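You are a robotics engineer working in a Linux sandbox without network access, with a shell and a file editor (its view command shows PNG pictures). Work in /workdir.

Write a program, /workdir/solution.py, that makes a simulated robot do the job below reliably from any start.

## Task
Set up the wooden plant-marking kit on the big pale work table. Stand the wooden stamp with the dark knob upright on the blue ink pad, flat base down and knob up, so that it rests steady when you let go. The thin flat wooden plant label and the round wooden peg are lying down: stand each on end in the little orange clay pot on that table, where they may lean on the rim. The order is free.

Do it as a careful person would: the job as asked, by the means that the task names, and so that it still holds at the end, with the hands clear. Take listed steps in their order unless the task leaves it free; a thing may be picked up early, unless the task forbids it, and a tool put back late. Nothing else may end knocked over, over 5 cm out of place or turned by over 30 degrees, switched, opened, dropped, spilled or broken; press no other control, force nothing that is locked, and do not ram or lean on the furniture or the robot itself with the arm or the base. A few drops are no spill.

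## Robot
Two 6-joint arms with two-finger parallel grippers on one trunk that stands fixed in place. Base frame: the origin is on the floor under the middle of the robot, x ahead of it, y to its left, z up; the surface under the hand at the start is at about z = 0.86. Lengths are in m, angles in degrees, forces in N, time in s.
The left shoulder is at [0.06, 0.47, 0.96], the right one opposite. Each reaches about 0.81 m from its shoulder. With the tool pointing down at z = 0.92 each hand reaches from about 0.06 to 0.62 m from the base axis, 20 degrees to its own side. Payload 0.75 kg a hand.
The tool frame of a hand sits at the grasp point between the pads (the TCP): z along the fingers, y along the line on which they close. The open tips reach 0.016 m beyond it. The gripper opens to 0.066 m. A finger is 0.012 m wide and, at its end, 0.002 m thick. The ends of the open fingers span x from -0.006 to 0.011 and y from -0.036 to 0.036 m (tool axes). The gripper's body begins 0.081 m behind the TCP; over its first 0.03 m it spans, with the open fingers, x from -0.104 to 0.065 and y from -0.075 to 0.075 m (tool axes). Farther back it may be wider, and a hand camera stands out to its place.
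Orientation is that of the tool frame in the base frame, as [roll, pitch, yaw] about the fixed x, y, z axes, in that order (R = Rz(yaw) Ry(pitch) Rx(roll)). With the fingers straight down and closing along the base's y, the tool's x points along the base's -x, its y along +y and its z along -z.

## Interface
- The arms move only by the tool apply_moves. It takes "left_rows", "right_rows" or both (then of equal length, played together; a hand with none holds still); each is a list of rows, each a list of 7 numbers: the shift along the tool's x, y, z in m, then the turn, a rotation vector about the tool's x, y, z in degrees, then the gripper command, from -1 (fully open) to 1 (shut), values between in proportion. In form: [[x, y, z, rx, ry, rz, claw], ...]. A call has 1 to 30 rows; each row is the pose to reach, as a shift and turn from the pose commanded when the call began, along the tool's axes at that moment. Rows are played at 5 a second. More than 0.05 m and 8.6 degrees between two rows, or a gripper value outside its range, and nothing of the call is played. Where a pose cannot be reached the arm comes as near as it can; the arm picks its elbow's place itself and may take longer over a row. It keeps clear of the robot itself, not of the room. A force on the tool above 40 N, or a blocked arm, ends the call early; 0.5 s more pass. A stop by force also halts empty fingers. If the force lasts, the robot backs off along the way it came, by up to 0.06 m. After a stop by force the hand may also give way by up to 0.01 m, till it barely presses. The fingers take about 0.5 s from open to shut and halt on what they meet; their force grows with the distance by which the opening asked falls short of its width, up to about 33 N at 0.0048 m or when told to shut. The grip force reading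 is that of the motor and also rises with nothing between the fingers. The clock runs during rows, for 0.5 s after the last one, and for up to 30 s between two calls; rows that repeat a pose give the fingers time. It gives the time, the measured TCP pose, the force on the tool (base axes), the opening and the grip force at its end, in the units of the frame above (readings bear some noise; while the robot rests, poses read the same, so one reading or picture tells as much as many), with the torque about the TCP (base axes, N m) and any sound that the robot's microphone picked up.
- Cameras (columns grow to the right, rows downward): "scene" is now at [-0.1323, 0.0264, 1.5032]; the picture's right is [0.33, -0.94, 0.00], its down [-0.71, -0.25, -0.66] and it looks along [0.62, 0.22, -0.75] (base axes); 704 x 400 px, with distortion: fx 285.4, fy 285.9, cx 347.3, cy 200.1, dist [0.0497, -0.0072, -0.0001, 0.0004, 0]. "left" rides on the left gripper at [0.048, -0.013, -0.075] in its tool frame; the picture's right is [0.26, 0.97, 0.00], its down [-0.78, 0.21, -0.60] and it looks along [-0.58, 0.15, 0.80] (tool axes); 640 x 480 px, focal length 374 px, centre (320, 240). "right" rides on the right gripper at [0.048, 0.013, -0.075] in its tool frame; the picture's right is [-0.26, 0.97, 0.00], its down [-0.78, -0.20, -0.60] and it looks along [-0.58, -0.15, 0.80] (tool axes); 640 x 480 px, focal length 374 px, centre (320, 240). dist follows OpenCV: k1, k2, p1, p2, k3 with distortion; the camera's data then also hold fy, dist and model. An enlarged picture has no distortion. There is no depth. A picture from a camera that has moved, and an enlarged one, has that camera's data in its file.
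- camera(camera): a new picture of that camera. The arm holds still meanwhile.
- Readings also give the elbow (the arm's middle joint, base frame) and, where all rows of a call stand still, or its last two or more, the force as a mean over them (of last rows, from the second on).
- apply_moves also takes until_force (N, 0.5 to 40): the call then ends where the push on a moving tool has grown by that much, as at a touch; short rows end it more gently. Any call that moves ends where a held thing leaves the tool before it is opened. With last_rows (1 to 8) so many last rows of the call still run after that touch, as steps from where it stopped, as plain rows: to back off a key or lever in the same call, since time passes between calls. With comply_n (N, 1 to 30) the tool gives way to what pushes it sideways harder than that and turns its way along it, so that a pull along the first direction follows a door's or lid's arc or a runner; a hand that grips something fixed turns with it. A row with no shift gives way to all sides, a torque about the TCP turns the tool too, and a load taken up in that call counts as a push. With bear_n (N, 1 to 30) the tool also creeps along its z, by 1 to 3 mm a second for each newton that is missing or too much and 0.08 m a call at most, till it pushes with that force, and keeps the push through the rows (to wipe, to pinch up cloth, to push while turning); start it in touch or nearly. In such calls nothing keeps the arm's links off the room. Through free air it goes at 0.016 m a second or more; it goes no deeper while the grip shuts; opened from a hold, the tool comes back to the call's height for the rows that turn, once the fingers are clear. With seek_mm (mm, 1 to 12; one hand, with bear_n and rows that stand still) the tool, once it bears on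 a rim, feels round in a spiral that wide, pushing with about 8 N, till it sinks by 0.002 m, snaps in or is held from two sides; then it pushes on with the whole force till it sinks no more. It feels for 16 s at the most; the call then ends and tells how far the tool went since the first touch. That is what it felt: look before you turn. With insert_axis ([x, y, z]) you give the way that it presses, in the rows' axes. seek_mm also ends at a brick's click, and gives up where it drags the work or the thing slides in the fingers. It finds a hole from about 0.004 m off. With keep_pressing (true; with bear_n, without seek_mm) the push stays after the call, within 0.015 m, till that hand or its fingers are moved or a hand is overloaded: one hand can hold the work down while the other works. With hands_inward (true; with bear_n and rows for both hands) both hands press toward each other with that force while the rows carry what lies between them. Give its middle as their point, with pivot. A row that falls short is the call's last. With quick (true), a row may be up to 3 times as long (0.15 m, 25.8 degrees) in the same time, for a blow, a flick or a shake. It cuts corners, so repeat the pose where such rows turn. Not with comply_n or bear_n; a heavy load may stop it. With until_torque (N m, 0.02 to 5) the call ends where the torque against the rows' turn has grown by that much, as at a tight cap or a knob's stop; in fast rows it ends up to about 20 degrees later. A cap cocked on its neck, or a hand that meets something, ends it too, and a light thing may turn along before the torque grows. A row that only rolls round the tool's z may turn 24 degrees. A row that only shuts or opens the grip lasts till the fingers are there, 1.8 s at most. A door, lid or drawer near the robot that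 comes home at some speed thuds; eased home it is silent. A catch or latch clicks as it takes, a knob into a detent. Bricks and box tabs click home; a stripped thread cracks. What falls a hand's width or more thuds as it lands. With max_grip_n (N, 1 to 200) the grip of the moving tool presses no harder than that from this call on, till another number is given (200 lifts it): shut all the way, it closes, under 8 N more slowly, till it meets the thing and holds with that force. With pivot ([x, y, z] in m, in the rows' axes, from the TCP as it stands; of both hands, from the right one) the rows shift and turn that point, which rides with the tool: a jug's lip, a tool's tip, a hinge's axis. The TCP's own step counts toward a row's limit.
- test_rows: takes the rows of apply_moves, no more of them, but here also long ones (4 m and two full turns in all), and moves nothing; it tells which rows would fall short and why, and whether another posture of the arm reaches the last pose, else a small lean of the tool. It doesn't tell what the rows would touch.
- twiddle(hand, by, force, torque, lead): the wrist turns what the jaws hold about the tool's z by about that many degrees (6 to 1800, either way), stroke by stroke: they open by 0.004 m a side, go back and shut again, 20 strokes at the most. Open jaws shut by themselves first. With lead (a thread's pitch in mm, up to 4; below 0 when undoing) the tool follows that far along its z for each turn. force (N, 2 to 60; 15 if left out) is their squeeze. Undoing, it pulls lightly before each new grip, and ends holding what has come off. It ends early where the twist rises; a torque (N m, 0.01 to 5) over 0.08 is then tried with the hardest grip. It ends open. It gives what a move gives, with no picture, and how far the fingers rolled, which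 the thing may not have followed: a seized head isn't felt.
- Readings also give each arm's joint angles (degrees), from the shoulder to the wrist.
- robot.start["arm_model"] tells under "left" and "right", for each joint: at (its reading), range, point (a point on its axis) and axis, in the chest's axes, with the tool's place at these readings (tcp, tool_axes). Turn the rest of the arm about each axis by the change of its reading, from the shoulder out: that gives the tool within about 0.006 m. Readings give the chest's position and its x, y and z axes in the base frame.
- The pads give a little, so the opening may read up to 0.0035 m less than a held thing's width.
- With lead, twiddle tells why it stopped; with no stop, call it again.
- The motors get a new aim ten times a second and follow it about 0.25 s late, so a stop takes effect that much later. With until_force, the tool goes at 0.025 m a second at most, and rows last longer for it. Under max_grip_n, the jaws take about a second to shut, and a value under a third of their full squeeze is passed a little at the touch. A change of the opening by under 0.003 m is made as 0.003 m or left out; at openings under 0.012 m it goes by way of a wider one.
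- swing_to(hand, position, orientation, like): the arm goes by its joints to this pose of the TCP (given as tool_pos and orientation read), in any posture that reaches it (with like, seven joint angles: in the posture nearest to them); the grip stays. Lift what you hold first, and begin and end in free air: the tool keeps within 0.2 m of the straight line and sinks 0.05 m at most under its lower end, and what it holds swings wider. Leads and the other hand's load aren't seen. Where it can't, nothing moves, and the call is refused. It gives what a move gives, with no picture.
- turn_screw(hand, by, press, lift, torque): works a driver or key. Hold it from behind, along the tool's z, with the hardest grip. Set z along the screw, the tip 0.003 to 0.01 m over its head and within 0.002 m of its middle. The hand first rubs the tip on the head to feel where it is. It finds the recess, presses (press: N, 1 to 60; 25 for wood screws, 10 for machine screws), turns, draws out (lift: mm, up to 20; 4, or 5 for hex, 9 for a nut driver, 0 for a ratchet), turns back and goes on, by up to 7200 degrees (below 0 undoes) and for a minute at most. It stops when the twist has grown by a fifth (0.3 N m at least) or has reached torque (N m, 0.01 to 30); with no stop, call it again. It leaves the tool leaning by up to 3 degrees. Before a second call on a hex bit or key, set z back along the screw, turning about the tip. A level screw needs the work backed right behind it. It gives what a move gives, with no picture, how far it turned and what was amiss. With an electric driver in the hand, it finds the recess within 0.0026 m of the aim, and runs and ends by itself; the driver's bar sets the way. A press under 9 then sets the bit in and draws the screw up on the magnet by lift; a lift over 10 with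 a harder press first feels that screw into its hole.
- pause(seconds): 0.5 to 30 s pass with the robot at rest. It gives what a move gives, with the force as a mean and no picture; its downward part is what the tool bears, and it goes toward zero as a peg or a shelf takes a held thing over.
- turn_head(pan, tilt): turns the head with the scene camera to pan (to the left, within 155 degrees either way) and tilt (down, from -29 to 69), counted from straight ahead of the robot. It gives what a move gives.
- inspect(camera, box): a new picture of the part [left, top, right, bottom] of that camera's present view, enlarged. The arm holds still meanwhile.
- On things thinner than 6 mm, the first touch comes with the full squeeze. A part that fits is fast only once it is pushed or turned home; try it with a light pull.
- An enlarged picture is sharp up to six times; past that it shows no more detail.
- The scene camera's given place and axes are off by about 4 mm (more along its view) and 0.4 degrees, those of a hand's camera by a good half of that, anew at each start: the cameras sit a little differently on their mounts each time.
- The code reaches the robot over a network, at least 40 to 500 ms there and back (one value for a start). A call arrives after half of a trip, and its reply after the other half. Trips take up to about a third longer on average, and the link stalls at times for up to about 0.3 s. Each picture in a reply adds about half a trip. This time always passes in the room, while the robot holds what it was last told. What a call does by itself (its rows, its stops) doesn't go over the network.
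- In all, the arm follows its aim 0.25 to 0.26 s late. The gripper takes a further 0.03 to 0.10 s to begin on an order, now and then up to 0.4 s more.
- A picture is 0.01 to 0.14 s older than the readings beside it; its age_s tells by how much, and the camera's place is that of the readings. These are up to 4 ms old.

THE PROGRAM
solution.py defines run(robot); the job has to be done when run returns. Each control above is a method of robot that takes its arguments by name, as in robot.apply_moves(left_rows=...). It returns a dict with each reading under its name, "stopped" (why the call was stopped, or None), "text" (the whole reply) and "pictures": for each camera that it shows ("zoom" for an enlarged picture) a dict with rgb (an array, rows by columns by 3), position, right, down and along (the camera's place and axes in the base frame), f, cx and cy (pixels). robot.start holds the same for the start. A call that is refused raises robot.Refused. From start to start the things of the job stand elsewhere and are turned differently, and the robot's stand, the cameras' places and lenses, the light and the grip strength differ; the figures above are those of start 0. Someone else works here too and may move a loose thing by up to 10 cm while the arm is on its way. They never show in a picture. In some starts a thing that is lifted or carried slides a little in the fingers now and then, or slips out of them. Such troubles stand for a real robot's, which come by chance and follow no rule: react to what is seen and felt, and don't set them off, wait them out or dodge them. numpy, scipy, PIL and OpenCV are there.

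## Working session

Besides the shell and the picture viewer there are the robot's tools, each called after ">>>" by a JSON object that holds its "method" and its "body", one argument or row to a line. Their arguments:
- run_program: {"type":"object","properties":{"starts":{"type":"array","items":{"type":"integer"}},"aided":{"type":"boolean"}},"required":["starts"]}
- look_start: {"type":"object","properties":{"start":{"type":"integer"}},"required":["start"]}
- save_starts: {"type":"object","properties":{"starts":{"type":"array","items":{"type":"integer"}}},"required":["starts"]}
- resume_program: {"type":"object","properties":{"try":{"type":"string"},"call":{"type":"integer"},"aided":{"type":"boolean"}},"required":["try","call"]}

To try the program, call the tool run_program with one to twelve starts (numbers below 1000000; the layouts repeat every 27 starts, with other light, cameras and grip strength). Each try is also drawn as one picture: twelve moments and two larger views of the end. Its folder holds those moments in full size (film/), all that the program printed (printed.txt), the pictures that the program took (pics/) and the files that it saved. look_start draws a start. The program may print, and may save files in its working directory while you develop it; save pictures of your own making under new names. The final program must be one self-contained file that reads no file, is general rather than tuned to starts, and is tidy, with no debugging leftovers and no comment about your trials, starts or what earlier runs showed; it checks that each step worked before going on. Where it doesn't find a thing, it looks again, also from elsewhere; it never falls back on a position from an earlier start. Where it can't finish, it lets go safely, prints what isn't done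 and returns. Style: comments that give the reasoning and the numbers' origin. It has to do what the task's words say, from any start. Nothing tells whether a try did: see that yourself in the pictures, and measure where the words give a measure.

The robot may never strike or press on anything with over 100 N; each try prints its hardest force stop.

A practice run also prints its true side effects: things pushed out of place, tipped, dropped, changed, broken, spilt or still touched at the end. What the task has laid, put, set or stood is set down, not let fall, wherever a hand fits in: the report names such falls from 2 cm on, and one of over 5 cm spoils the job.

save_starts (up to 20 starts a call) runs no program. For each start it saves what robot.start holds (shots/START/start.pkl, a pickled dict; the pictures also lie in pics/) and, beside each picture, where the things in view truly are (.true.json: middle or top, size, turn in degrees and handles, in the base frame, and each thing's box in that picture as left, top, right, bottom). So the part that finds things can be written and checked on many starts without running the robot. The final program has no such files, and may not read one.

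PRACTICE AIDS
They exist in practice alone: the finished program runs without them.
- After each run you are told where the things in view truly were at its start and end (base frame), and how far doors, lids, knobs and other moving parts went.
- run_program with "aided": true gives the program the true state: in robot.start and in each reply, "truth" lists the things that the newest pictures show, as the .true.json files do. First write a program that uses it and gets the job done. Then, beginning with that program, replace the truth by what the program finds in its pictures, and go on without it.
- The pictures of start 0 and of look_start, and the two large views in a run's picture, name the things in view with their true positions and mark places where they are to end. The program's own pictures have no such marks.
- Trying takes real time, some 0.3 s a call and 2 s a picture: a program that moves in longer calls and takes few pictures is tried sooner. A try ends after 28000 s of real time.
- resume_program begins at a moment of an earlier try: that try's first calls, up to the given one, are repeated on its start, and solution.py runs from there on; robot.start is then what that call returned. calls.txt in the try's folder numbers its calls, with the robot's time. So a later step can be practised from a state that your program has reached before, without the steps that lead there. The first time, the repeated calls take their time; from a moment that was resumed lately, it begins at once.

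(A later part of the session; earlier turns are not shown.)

>>> {"method": "run_program", "body": {
  "starts": [1015,1020,81,102,1022,1023,1024,1025,1026,1027,1028,1042],
  "aided": true
}}

```text
start 1015: the program ran to its end; ended at 251 s after 152 calls; force stops 0; side effects: none; picture: runs/028_start1015/film.png
truly, at the start (base frame, m): rubber stamp middle [0.443, 0.151, 0.896], turned 88.0 degrees; ink pad middle [0.52, 0.255, 0.867], turned 56.0 degrees; dolly peg middle [0.431, -0.23, 0.867], turned -64.0 degrees; seedling pot middle [0.56, -0.071, 0.894], turned -117.0 degrees; plant label middle [0.329, 0.092, 0.862], turned 105.0 degrees; coffee mill crank middle [0.619, -0.04, 1.051], turned to 0.0 degrees (shut 0.0, open 360.0); grain mill crank middle [0.597, 0.357, 0.965], turned to 0.0 degrees (shut 0.0, open 360.0)
truly, at the end (base frame, m): rubber stamp middle [0.519, 0.251, 0.911], turned 71.0 degrees; ink pad middle [0.52, 0.255, 0.867], turned 56.0 degrees; dolly peg middle [0.561, -0.092, 0.915], turned -89.0 degrees; seedling pot middle [0.56, -0.071, 0.894], turned -117.0 degrees; plant label middle [0.544, -0.083, 0.916], turned -44.0 degrees; nutcracker ram middle [0.65, -0.62, 1.05], slid to 0.0 (shut 0.0, open 0.06); citrus press ram middle [0.65, -0.4, 1.122], slid to 0.0 (shut 0.0, open 0.075)
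truly, parts that move: coffee mill crank turns from 0 (shut) to 360 (open) degrees: 0 at the start, 0 to 0 on the way, 0 at the end; grain mill crank turns from 0 (shut) to 360 (open) degrees: 0 at the start, 0 to 0 on the way, 0 at the end; nutcracker ram slides from 0 (shut) to 60 (open) mm: 0 at the start, 0 to 0 on the way, 0 at the end; citrus press ram slides from 0 (shut) to 75 (open) mm: 0 at the start, 0 to 0 on the way, 0 at the end; citrus press lever turns from 0 (shut) to 110 (open) degrees: 0 at the start, 0 to 0 on the way, 0 at the end; nutcracker lever turns from 0 (shut) to 110 (open) degrees: 0 at the start, 0 to 0 on the way, 0 at the end
53 Trying again: the peg is not where it was.
152 Done: the stamp stands on the pad, the peg and the label in the pot.

start 1020: the program ran to its end; ended at 1377 s after 863 calls; force stops 1, the hardest at 40 N; side effects: seedling pot tipped; seedling pot was pushed out of place; coffee mill crank was changed; picture: runs/028_start1020/film.png
truly, at the start (base frame, m): rubber stamp middle [0.381, 0.322, 0.896], turned 51.0 degrees; ink pad middle [0.536, 0.352, 0.867], turned 15.0 degrees; dolly peg middle [0.369, -0.144, 0.867], turned -72.0 degrees; seedling pot middle [0.61, 0.137, 0.894], turned -81.0 degrees; plant label middle [0.474, 0.136, 0.862], turned 139.0 degrees; grain mill crank middle [0.597, 0.457, 0.965], turned to 0.0 degrees (shut 0.0, open 360.0); nutcracker ram middle [0.65, -0.52, 1.05], slid to 0.0 (shut 0.0, open 0.06); coffee mill crank middle [0.619, 0.06, 1.051], turned to 0.0 degrees (shut 0.0, open 360.0); citrus press ram middle [0.65, -0.3, 1.122], slid to 0.0 (shut 0.0, open 0.075); enamel bowl middle [0.71, 0.325, 0.891], turned -75.0 degrees; nutcracker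 lever middle [0.715, -0.556, 1.182], turned to 0.0 degrees (shut 0.0, open 110.0)
truly, at the end (base frame, m): rubber stamp middle [0.537, 0.353, 0.911], turned 26.0 degrees; ink pad middle [0.536, 0.352, 0.867], turned 15.0 degrees; dolly peg middle [0.411, 0.252, 0.867], turned 82.0 degrees; seedling pot middle [0.563, 0.129, 0.89], turned -146.0 degrees; plant label middle [0.285, 0.173, 0.862], turned 8.0 degrees; grain mill crank middle [0.597, 0.457, 0.965], turned to 0.0 degrees (shut 0.0, open 360.0); nutcracker ram middle [0.65, -0.52, 1.05], slid to 0.0 (shut 0.0, open 0.06)
truly, parts that move: grain mill crank turns from 0 (shut) to 360 (open) degrees: 0 at the start, 0 to 0 on the way, 0 at the end; nutcracker ram slides from 0 (shut) to 60 (open) mm: 0 at the start, 0 to 0 on the way, 0 at the end; coffee mill crank turns from 0 (shut) to 360 (open) degrees: 0 at the start, -9.7 to 0 on the way, -9.7 at the end; citrus press ram slides from 0 (shut) to 75 (open) mm: 0 at the start, 0 to 0 on the way, 0 at the end; nutcracker lever turns from 0 (shut) to 110 (open) degrees: 0 at the start, 0 to 0 on the way, 0 at the end; citrus press lever turns from 0 (shut) to 110 (open) degrees: 0 at the start, 0 to 0 on the way, 0 at the end; passata mill crank turns from 0 (shut) to 360 (open) degrees: 0 at the start, 0 to 0 on the way, 0 at the end
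49 Trying again: the peg is not where it was.
133 Trying again: the left arm was stopped (stopped in row 1 (left hand): the force on the tool passed its limit at 40 N (the readings are from after the stop); the commanded pose is now the measured one).
261 Trying again: the left arm was stopped (short).
320 Trying again: the pot is not in sight.
366 Trying again: the left arm was stopped (stopped in row 5 (left hand): the held thing left the tool; the commanded pose is now the measured one).
423 Trying again: the pot is not in sight.
475 Trying again: the pot is not in sight.
533 Trying again: the pot is not in sight.
589 Trying again: the pot is not in sight.
646 Trying again: the pot is not in sight.
705 Trying again: the pot is not in sight.
756 Trying again: the pot is not in sight.
819 Trying again: the pot is not in sight.
863 Not done: the peg is not seen standing at the pot.
863 Not done: the label is not seen standing at the pot.

start 81: the program ran to its end; ended at 232 s after 133 calls; force stops 0; side effects: none; picture: runs/028_start81/film.png
truly, at the start (base frame, m): rubber stamp middle [0.306, 0.234, 0.896], turned -30.0 degrees; ink pad middle [0.546, 0.146, 0.867], turned -108.0 degrees; dolly peg middle [0.368, -0.087, 0.867], turned 134.0 degrees; seedling pot middle [0.358, 0.096, 0.894], turned 80.0 degrees; plant label middle [0.258, -0.02, 0.862], turned -145.0 degrees; coffee mill crank middle [0.619, -0.04, 1.051], turned to 0.0 degrees (shut 0.0, open 360.0); grain mill crank middle [0.597, 0.358, 0.965], turned to 0.0 degrees (shut 0.0, open 360.0)
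truly, at the end (base frame, m): rubber stamp middle [0.549, 0.148, 0.911], turned -92.0 degrees; ink pad middle [0.546, 0.146, 0.867], turned -108.0 degrees; dolly peg middle [0.358, 0.115, 0.915], turned 94.0 degrees; seedling pot middle [0.358, 0.096, 0.894], turned 80.0 degrees; plant label middle [0.343, 0.075, 0.922], turned -34.0 degrees; nutcracker ram middle [0.65, -0.62, 1.05], slid to 0.0 (shut 0.0, open 0.06); citrus press ram middle [0.65, -0.4, 1.122], slid to 0.0 (shut 0.0, open 0.075); grain mill crank middle [0.597, 0.358, 0.965], turned to 0.0 degrees (shut 0.0, open 360.0)
truly, parts that move: coffee mill crank turns from 0 (shut) to 360 (open) degrees: 0 at the start, 0 to 0 on the way, 0 at the end; grain mill crank turns from 0 (shut) to 360 (open) degrees: 0 at the start, 0 to 0 on the way, 0 at the end; citrus press ram slides from 0 (shut) to 75 (open) mm: 0 at the start, 0 to 0 on the way, 0 at the end; nutcracker ram slides from 0 (shut) to 60 (open) mm: 0 at the start, 0 to 0 on the way, 0 at the end; nutcracker lever turns from 0 (shut) to 110 (open) degrees: 0 at the start, 0 to 0 on the way, 0 at the end; citrus press lever turns from 0 (shut) to 110 (open) degrees: 0 at the start, 0 to 0 on the way, 0 at the end
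133 Done: the stamp stands on the pad, the peg and the label in the pot.

start 102: the program ran to its end; ended at 329 s after 235 calls; force stops 0; side effects: none; picture: runs/028_start102/film.png
truly, at the start (base frame, m): rubber stamp middle [0.381, 0.322, 0.896], turned 51.0 degrees; ink pad middle [0.536, 0.352, 0.867], turned 15.0 degrees; dolly peg middle [0.369, -0.144, 0.867], turned -72.0 degrees; seedling pot middle [0.61, 0.137, 0.894], turned -81.0 degrees; plant label middle [0.474, 0.136, 0.862], turned 139.0 degrees; nutcracker ram middle [0.65, -0.52, 1.05], slid to 0.0 (shut 0.0, open 0.06); grain mill crank middle [0.597, 0.457, 0.965], turned to 0.0 degrees (shut 0.0, open 360.0); coffee mill crank middle [0.619, 0.06, 1.051], turned to 0.0 degrees (shut 0.0, open 360.0); citrus press ram middle [0.65, -0.3, 1.122], slid to 0.0 (shut 0.0, open 0.075); nutcracker lever middle [0.715, -0.556, 1.182], turned to 0.0 degrees (shut 0.0, open 110.0)
truly, at the end (base frame, m): rubber stamp middle [0.539, 0.353, 0.911], turned 26.0 degrees; ink pad middle [0.536, 0.352, 0.867], turned 15.0 degrees; dolly peg middle [0.585, 0.127, 0.914], turned 3.0 degrees; seedling pot middle [0.606, 0.136, 0.894], turned -74.0 degrees; plant label middle [0.596, 0.151, 0.915], turned -142.0 degrees; grain mill crank middle [0.597, 0.457, 0.965], turned to 0.0 degrees (shut 0.0, open 360.0); nutcracker ram middle [0.65, -0.52, 1.05], slid to 0.0 (shut 0.0, open 0.06)
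truly, parts that move: nutcracker ram slides from 0 (shut) to 60 (open) mm: 0 at the start, 0 to 0 on the way, 0 at the end; grain mill crank turns from 0 (shut) to 360 (open) degrees: 0 at the start, 0 to 0 on the way, 0 at the end; coffee mill crank turns from 0 (shut) to 360 (open) degrees: 0 at the start, 0 to 0 on the way, 0 at the end; citrus press ram slides from 0 (shut) to 75 (open) mm: 0 at the start, 0 to 0 on the way, 0 at the end; nutcracker lever turns from 0 (shut) to 110 (open) degrees: 0 at the start, 0 to 0 on the way, 0 at the end; citrus press lever turns from 0 (shut) to 110 (open) degrees: 0 at the start, 0 to 0 on the way, 0 at the end
235 Done: the stamp stands on the pad, the peg and the label in the pot.

start 1022: the program ran to its end; ended at 193 s after 147 calls; force stops 0; side effects: none; picture: runs/028_start1022/film.png
truly, at the start (base frame, m): rubber stamp middle [0.251, 0.01, 0.896], turned 48.0 degrees; ink pad middle [0.41, 0.145, 0.867], turned -179.0 degrees; dolly peg middle [0.461, -0.224, 0.867], turned 48.0 degrees; seedling pot middle [0.359, -0.065, 0.894], turned -166.0 degrees; plant label middle [0.286, -0.122, 0.862], turned 168.0 degrees; coffee mill crank middle [0.619, 0.01, 1.051], turned to 0.0 degrees (shut 0.0, open 360.0)
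truly, at the end (base frame, m): rubber stamp middle [0.408, 0.146, 0.911], turned 14.0 degrees; ink pad middle [0.41, 0.145, 0.867], turned -179.0 degrees; dolly peg middle [0.35, -0.048, 0.915], turned 122.0 degrees; seedling pot middle [0.359, -0.065, 0.894], turned -166.0 degrees; plant label middle [0.368, -0.089, 0.922], turned 22.0 degrees; nutcracker ram middle [0.65, -0.57, 1.05], slid to 0.0 (shut 0.0, open 0.06); grain mill crank middle [0.597, 0.408, 0.965], turned to 0.0 degrees (shut 0.0, open 360.0)
truly, parts that move: coffee mill crank turns from 0 (shut) to 360 (open) degrees: 0 at the start, 0 to 0 on the way, 0 at the end; grain mill crank turns from 0 (shut) to 360 (open) degrees: 0 at the start, 0 to 0 on the way, 0 at the end; nutcracker ram slides from 0 (shut) to 60 (open) mm: 0 at the start, 0 to 0 on the way, 0 at the end; citrus press ram slides from 0 (shut) to 75 (open) mm: 0 at the start, 0 to 0 on the way, 0 at the end; citrus press lever turns from 0 (shut) to 110 (open) degrees: 0 at the start, 0 to 0 on the way, 0 at the end; nutcracker lever turns from 0 (shut) to 110 (open) degrees: 0 at the start, 0 to 0 on the way, 0 at the end
147 Done: the stamp stands on the pad, the peg and the label in the pot.

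start 1023: the program ran to its end; ended at 183 s after 129 calls; force stops 0; side effects: none; picture: runs/028_start1023/film.png
truly, at the start (base frame, m): rubber stamp middle [0.429, 0.445, 0.896], turned -6.0 degrees; ink pad middle [0.441, 0.359, 0.867], turned -90.0 degrees; dolly peg middle [0.303, 0.047, 0.867], turned 145.0 degrees; seedling pot middle [0.298, 0.17, 0.894], turned 159.0 degrees; plant label middle [0.328, 0.345, 0.862], turned 7.0 degrees; grain mill crank middle [0.597, 0.407, 0.965], turned to 0.0 degrees (shut 0.0, open 360.0); citrus press ram middle [0.65, -0.35, 1.122], slid to 0.0 (shut 0.0, open 0.075); nutcracker ram middle [0.65, -0.57, 1.05], slid to 0.0 (shut 0.0, open 0.06); nutcracker lever middle [0.715, -0.606, 1.182], turned to 0.0 degrees (shut 0.0, open 110.0); enamel bowl middle [0.71, 0.275, 0.891], turned -75.0 degrees; coffee mill crank middle [0.619, 0.01, 1.051], turned to 0.0 degrees (shut 0.0, open 360.0)
truly, at the end (base frame, m): rubber stamp middle [0.44, 0.357, 0.911], turned -72.0 degrees; ink pad middle [0.441, 0.359, 0.867], turned -90.0 degrees; dolly peg middle [0.293, 0.163, 0.909], turned 44.0 degrees; seedling pot middle [0.298, 0.17, 0.894], turned 160.0 degrees; plant label middle [0.317, 0.152, 0.923], turned -135.0 degrees; grain mill crank middle [0.597, 0.407, 0.965], turned to 0.0 degrees (shut 0.0, open 360.0); nutcracker ram middle [0.65, -0.57, 1.05], slid to 0.0 (shut 0.0, open 0.06)
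truly, parts that move: grain mill crank turns from 0 (shut) to 360 (open) degrees: 0 at the start, 0 to 0 on the way, 0 at the end; citrus press ram slides from 0 (shut) to 75 (open) mm: 0 at the start, 0 to 0 on the way, 0 at the end; nutcracker ram slides from 0 (shut) to 60 (open) mm: 0 at the start, 0 to 0 on the way, 0 at the end; nutcracker lever turns from 0 (shut) to 110 (open) degrees: 0 at the start, 0 to 0 on the way, 0 at the end; coffee mill crank turns from 0 (shut) to 360 (open) degrees: 0 at the start, 0 to 0 on the way, 0 at the end
129 Done: the stamp stands on the pad, the peg and the label in the pot.

start 1024: the program ran to its end; ended at 214 s after 146 calls; force stops 0; side effects: none; picture: runs/028_start1024/film.png
truly, at the start (base frame, m): rubber stamp middle [0.358, 0.199, 0.896], turned 58.0 degrees; ink pad middle [0.446, 0.183, 0.867], turned -61.0 degrees; dolly peg middle [0.455, -0.088, 0.867], turned -120.0 degrees; seedling pot middle [0.339, -0.015, 0.894], turned -24.0 degrees; plant label middle [0.225, 0.187, 0.862], turned -19.0 degrees; grain mill crank middle [0.597, 0.407, 0.965], turned to 0.0 degrees (shut 0.0, open 360.0); citrus press ram middle [0.65, -0.35, 1.122], slid to 0.0 (shut 0.0, open 0.075); nutcracker ram middle [0.65, -0.57, 1.05], slid to 0.0 (shut 0.0, open 0.06); coffee mill crank middle [0.619, 0.01, 1.051], turned to 0.0 degrees (shut 0.0, open 360.0); nutcracker lever middle [0.715, -0.606, 1.182], turned to 0.0 degrees (shut 0.0, open 110.0); enamel bowl middle [0.71, 0.275, 0.891], turned -75.0 degrees
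truly, at the end (base frame, m): rubber stamp middle [0.445, 0.184, 0.911], turned 102.0 degrees; ink pad middle [0.446, 0.183, 0.867], turned -61.0 degrees; dolly peg middle [0.331, 0.0, 0.912], turned -67.0 degrees; seedling pot middle [0.339, -0.015, 0.894], turned -24.0 degrees; plant label middle [0.34, -0.041, 0.922], turned 179.0 degrees; nutcracker ram middle [0.65, -0.57, 1.05], slid to 0.0 (shut 0.0, open 0.06); grain mill crank middle [0.597, 0.407, 0.965], turned to 0.0 degrees (shut 0.0, open 360.0); citrus press ram middle [0.65, -0.35, 1.122], slid to 0.0 (shut 0.0, open 0.075)
truly, parts that move: grain mill crank turns from 0 (shut) to 360 (open) degrees: 0 at the start, 0 to 0 on the way, 0 at the end; citrus press ram slides from 0 (shut) to 75 (open) mm: 0 at the start, 0 to 0 on the way, 0 at the end; nutcracker ram slides from 0 (shut) to 60 (open) mm: 0 at the start, 0 to 0 on the way, 0 at the end; coffee mill crank turns from 0 (shut) to 360 (open) degrees: 0 at the start, 0 to 0 on the way, 0 at the end; nutcracker lever turns from 0 (shut) to 110 (open) degrees: 0 at the start, 0 to 0 on the way, 0 at the end; citrus press lever turns from 0 (shut) to 110 (open) degrees: 0 at the start, 0 to 0 on the way, 0 at the end
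52 Trying again: the peg is not where it was.
146 Done: the stamp stands on the pad, the peg and the label in the pot.

start 1025: the program ran to its end; ended at 252 s after 178 calls; force stops 0; side effects: none; picture: runs/028_start1025/film.png
truly, at the start (base frame, m): rubber stamp middle [0.3, 0.091, 0.896], turned -180.0 degrees; ink pad middle [0.552, 0.068, 0.867], turned -132.0 degrees; dolly peg middle [0.423, -0.177, 0.867], turned -139.0 degrees; seedling pot middle [0.518, -0.068, 0.894], turned -3.0 degrees; plant label middle [0.349, 0.002, 0.862], turned -22.0 degrees; coffee mill crank middle [0.669, -0.04, 1.051], turned to 0.0 degrees (shut 0.0, open 360.0)
truly, at the end (base frame, m): rubber stamp middle [0.56, 0.063, 0.911], turned -123.0 degrees; ink pad middle [0.552, 0.068, 0.867], turned -132.0 degrees; dolly peg middle [0.525, -0.048, 0.913], turned -74.0 degrees; seedling pot middle [0.52, -0.066, 0.894], turned -4.0 degrees; plant label middle [0.527, -0.091, 0.922], turned -161.0 degrees
truly, parts that move: coffee mill crank turns from 0 (shut) to 360 (open) degrees: 0 at the start, 0 to 0 on the way, 0 at the end; grain mill crank turns from 0 (shut) to 360 (open) degrees: 0 at the start, 0 to 0 on the way, 0 at the end; citrus press ram slides from 0 (shut) to 75 (open) mm: 0 at the start, 0 to 0 on the way, 0 at the end; nutcracker ram slides from 0 (shut) to 60 (open) mm: 0 at the start, 0 to 0 on the way, 0 at the end; citrus press lever turns from 0 (shut) to 110 (open) degrees: 0 at the start, 0 to 0 on the way, 0 at the end; nutcracker lever turns from 0 (shut) to 110 (open) degrees: 0 at the start, 0 to 0 on the way, 0 at the end
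112 Trying again: the label is not where it was.
178 Done: the stamp stands on the pad, the peg and the label in the pot.

start 1026: the program ran to its end; ended at 192 s after 138 calls; force stops 0; side effects: none; picture: runs/028_start1026/film.png
truly, at the start (base frame, m): rubber stamp middle [0.306, 0.234, 0.896], turned -30.0 degrees; ink pad middle [0.546, 0.146, 0.867], turned -108.0 degrees; dolly peg middle [0.368, -0.087, 0.867], turned 133.0 degrees; seedling pot middle [0.358, 0.096, 0.894], turned 80.0 degrees; plant label middle [0.258, -0.02, 0.862], turned -145.0 degrees; coffee mill crank middle [0.619, -0.04, 1.051], turned to 0.0 degrees (shut 0.0, open 360.0); grain mill crank middle [0.597, 0.357, 0.965], turned to 0.0 degrees (shut 0.0, open 360.0)
truly, at the end (base frame, m): rubber stamp middle [0.55, 0.145, 0.911], turned 59.0 degrees; ink pad middle [0.546, 0.146, 0.867], turned -108.0 degrees; dolly peg middle [0.352, 0.114, 0.916], turned 115.0 degrees; seedling pot middle [0.358, 0.096, 0.894], turned 80.0 degrees; plant label middle [0.358, 0.071, 0.921], turned 5.0 degrees; nutcracker ram middle [0.65, -0.62, 1.05], slid to 0.0 (shut 0.0, open 0.06); citrus press ram middle [0.65, -0.4, 1.122], slid to 0.0 (shut 0.0, open 0.075); grain mill crank middle [0.597, 0.357, 0.965], turned to 0.0 degrees (shut 0.0, open 360.0)
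truly, parts that move: coffee mill crank turns from 0 (shut) to 360 (open) degrees: 0 at the start, 0 to 0 on the way, 0 at the end; grain mill crank turns from 0 (shut) to 360 (open) degrees: 0 at the start, 0 to 0 on the way, 0 at the end; nutcracker ram slides from 0 (shut) to 60 (open) mm: 0 at the start, 0 to 0 on the way, 0 at the end; citrus press ram slides from 0 (shut) to 75 (open) mm: 0 at the start, 0 to 0 on the way, 0 at the end; citrus press lever turns from 0 (shut) to 110 (open) degrees: 0 at the start, 0 to 0 on the way, 0 at the end; nutcracker lever turns from 0 (shut) to 110 (open) degrees: 0 at the start, 0 to 0 on the way, 0 at the end
138 Done: the stamp stands on the pad, the peg and the label in the pot.

start 1027: the program ran to its end; ended at 245 s after 147 calls; force stops 0; side effects: none; picture: runs/028_start1027/film.png
truly, at the start (base frame, m): rubber stamp middle [0.285, 0.08, 0.896], turned -3.0 degrees; ink pad middle [0.518, 0.078, 0.867], turned 34.0 degrees; dolly peg middle [0.246, -0.28, 0.867], turned 84.0 degrees; seedling pot middle [0.343, -0.055, 0.894], turned 147.0 degrees; plant label middle [0.25, -0.019, 0.862], turned 173.0 degrees; coffee mill crank middle [0.619, -0.04, 1.051], turned to 0.0 degrees (shut 0.0, open 360.0); citrus press ram middle [0.65, -0.4, 1.122], slid to 0.0 (shut 0.0, open 0.075); grain mill crank middle [0.597, 0.357, 0.965], turned to 0.0 degrees (shut 0.0, open 360.0)
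truly, at the end (base frame, m): rubber stamp middle [0.52, 0.078, 0.911], turned 46.0 degrees; ink pad middle [0.518, 0.078, 0.867], turned 35.0 degrees; dolly peg middle [0.333, -0.038, 0.916], turned 127.0 degrees; seedling pot middle [0.343, -0.055, 0.894], turned 147.0 degrees; plant label middle [0.357, -0.073, 0.919], turned 36.0 degrees; nutcracker ram middle [0.65, -0.62, 1.05], slid to 0.0 (shut 0.0, open 0.06); citrus press ram middle [0.65, -0.4, 1.122], slid to 0.0 (shut 0.0, open 0.075); grain mill crank middle [0.597, 0.357, 0.965], turned to 0.0 degrees (shut 0.0, open 360.0)
truly, parts that move: coffee mill crank turns from 0 (shut) to 360 (open) degrees: 0 at the start, 0 to 0 on the way, 0 at the end; citrus press ram slides from 0 (shut) to 75 (open) mm: 0 at the start, 0 to 0 on the way, 0 at the end; grain mill crank turns from 0 (shut) to 360 (open) degrees: 0 at the start, 0 to 0 on the way, 0 at the end; nutcracker ram slides from 0 (shut) to 60 (open) mm: 0 at the start, 0 to 0 on the way, 0 at the end; citrus press lever turns from 0 (shut) to 110 (open) degrees: 0 at the start, 0 to 0 on the way, 0 at the end; nutcracker lever turns from 0 (shut) to 110 (open) degrees: 0 at the start, 0 to 0 on the way, 0 at the end
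147 Done: the stamp stands on the pad, the peg and the label in the pot.

start 1028: the program ran to its end; ended at 252 s after 155 calls; force stops 0; side effects: none; picture: runs/028_start1028/film.png
truly, at the start (base frame, m): rubber stamp middle [0.371, 0.433, 0.896], turned 23.0 degrees; ink pad middle [0.435, 0.327, 0.867], turned -162.0 degrees; dolly peg middle [0.287, 0.056, 0.867], turned 128.0 degrees; seedling pot middle [0.479, 0.159, 0.894], turned 8.0 degrees; plant label middle [0.25, 0.229, 0.862], turned 130.0 degrees; grain mill crank middle [0.597, 0.407, 0.965], turned to 0.0 degrees (shut 0.0, open 360.0); citrus press ram middle [0.65, -0.35, 1.122], slid to 0.0 (shut 0.0, open 0.075); nutcracker ram middle [0.65, -0.57, 1.05], slid to 0.0 (shut 0.0, open 0.06); enamel bowl middle [0.71, 0.275, 0.891], turned -75.0 degrees; nutcracker lever middle [0.715, -0.606, 1.182], turned to 0.0 degrees (shut 0.0, open 110.0); citrus press lever middle [0.716, -0.386, 1.294], turned to 0.0 degrees (shut 0.0, open 110.0); drinking glass middle [0.65, -0.35, 0.91], turned -71.0 degrees
truly, at the end (base frame, m): rubber stamp middle [0.433, 0.328, 0.911], turned 19.0 degrees; ink pad middle [0.435, 0.327, 0.867], turned -162.0 degrees; dolly peg middle [0.469, 0.143, 0.913], turned 53.0 degrees; seedling pot middle [0.479, 0.159, 0.894], turned 8.0 degrees; plant label middle [0.486, 0.185, 0.922], turned 165.0 degrees; nutcracker ram middle [0.65, -0.57, 1.05], slid to 0.0 (shut 0.0, open 0.06); grain mill crank middle [0.597, 0.407, 0.965], turned to 0.0 degrees (shut 0.0, open 360.0)
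truly, parts that move: grain mill crank turns from 0 (shut) to 360 (open) degrees: 0 at the start, 0 to 0 on the way, 0 at the end; citrus press ram slides from 0 (shut) to 75 (open) mm: 0 at the start, 0 to 0 on the way, 0 at the end; nutcracker ram slides from 0 (shut) to 60 (open) mm: 0 at the start, 0 to 0 on the way, 0 at the end; nutcracker lever turns from 0 (shut) to 110 (open) degrees: 0 at the start, 0 to 0 on the way, 0 at the end; citrus press lever turns from 0 (shut) to 110 (open) degrees: 0 at the start, 0 to 0 on the way, 0 at the end; coffee mill crank turns from 0 (shut) to 360 (open) degrees: 0 at the start, 0 to 0 on the way, 0 at the end
53 Trying again: the peg is not where it was.
155 Done: the stamp stands on the pad, the peg and the label in the pot.

start 1042: the program ran to its end; ended at 204 s after 152 calls; force stops 0; side effects: none; picture: runs/028_start1042/film.png
truly, at the start (base frame, m): rubber stamp middle [0.443, 0.151, 0.896], turned 88.0 degrees; ink pad middle [0.52, 0.255, 0.867], turned 56.0 degrees; dolly peg middle [0.431, -0.23, 0.867], turned -64.0 degrees; seedling pot middle [0.56, -0.071, 0.894], turned -117.0 degrees; plant label middle [0.329, 0.092, 0.862], turned 105.0 degrees; coffee mill crank middle [0.619, -0.04, 1.051], turned to 0.0 degrees (shut 0.0, open 360.0); grain mill crank middle [0.597, 0.357, 0.965], turned to 0.0 degrees (shut 0.0, open 360.0)
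truly, at the end (base frame, m): rubber stamp middle [0.519, 0.254, 0.911], turned 71.0 degrees; ink pad middle [0.52, 0.255, 0.867], turned 56.0 degrees; dolly peg middle [0.578, -0.084, 0.916], turned -33.0 degrees; seedling pot middle [0.56, -0.071, 0.894], turned -117.0 degrees; plant label middle [0.543, -0.09, 0.922], turned -47.0 degrees; nutcracker ram middle [0.65, -0.62, 1.05], slid to 0.0 (shut 0.0, open 0.06); citrus press ram middle [0.65, -0.4, 1.122], slid to 0.0 (shut 0.0, open 0.075)
truly, parts that move: coffee mill crank turns from 0 (shut) to 360 (open) degrees: 0 at the start, 0 to 0 on the way, 0 at the end; grain mill crank turns from 0 (shut) to 360 (open) degrees: 0 at the start, 0 to 0 on the way, 0 at the end; citrus press ram slides from 0 (shut) to 75 (open) mm: 0 at the start, 0 to 0 on the way, 0 at the end; nutcracker ram slides from 0 (shut) to 60 (open) mm: 0 at the start, 0 to 0 on the way, 0 at the end; citrus press lever turns from 0 (shut) to 110 (open) degrees: 0 at the start, 0 to 0 on the way, 0 at the end; nutcracker lever turns from 0 (shut) to 110 (open) degrees: 0 at the start, 0 to 0 on the way, 0 at the end
152 Done: the stamp stands on the pad, the peg and the label in the pot.
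```

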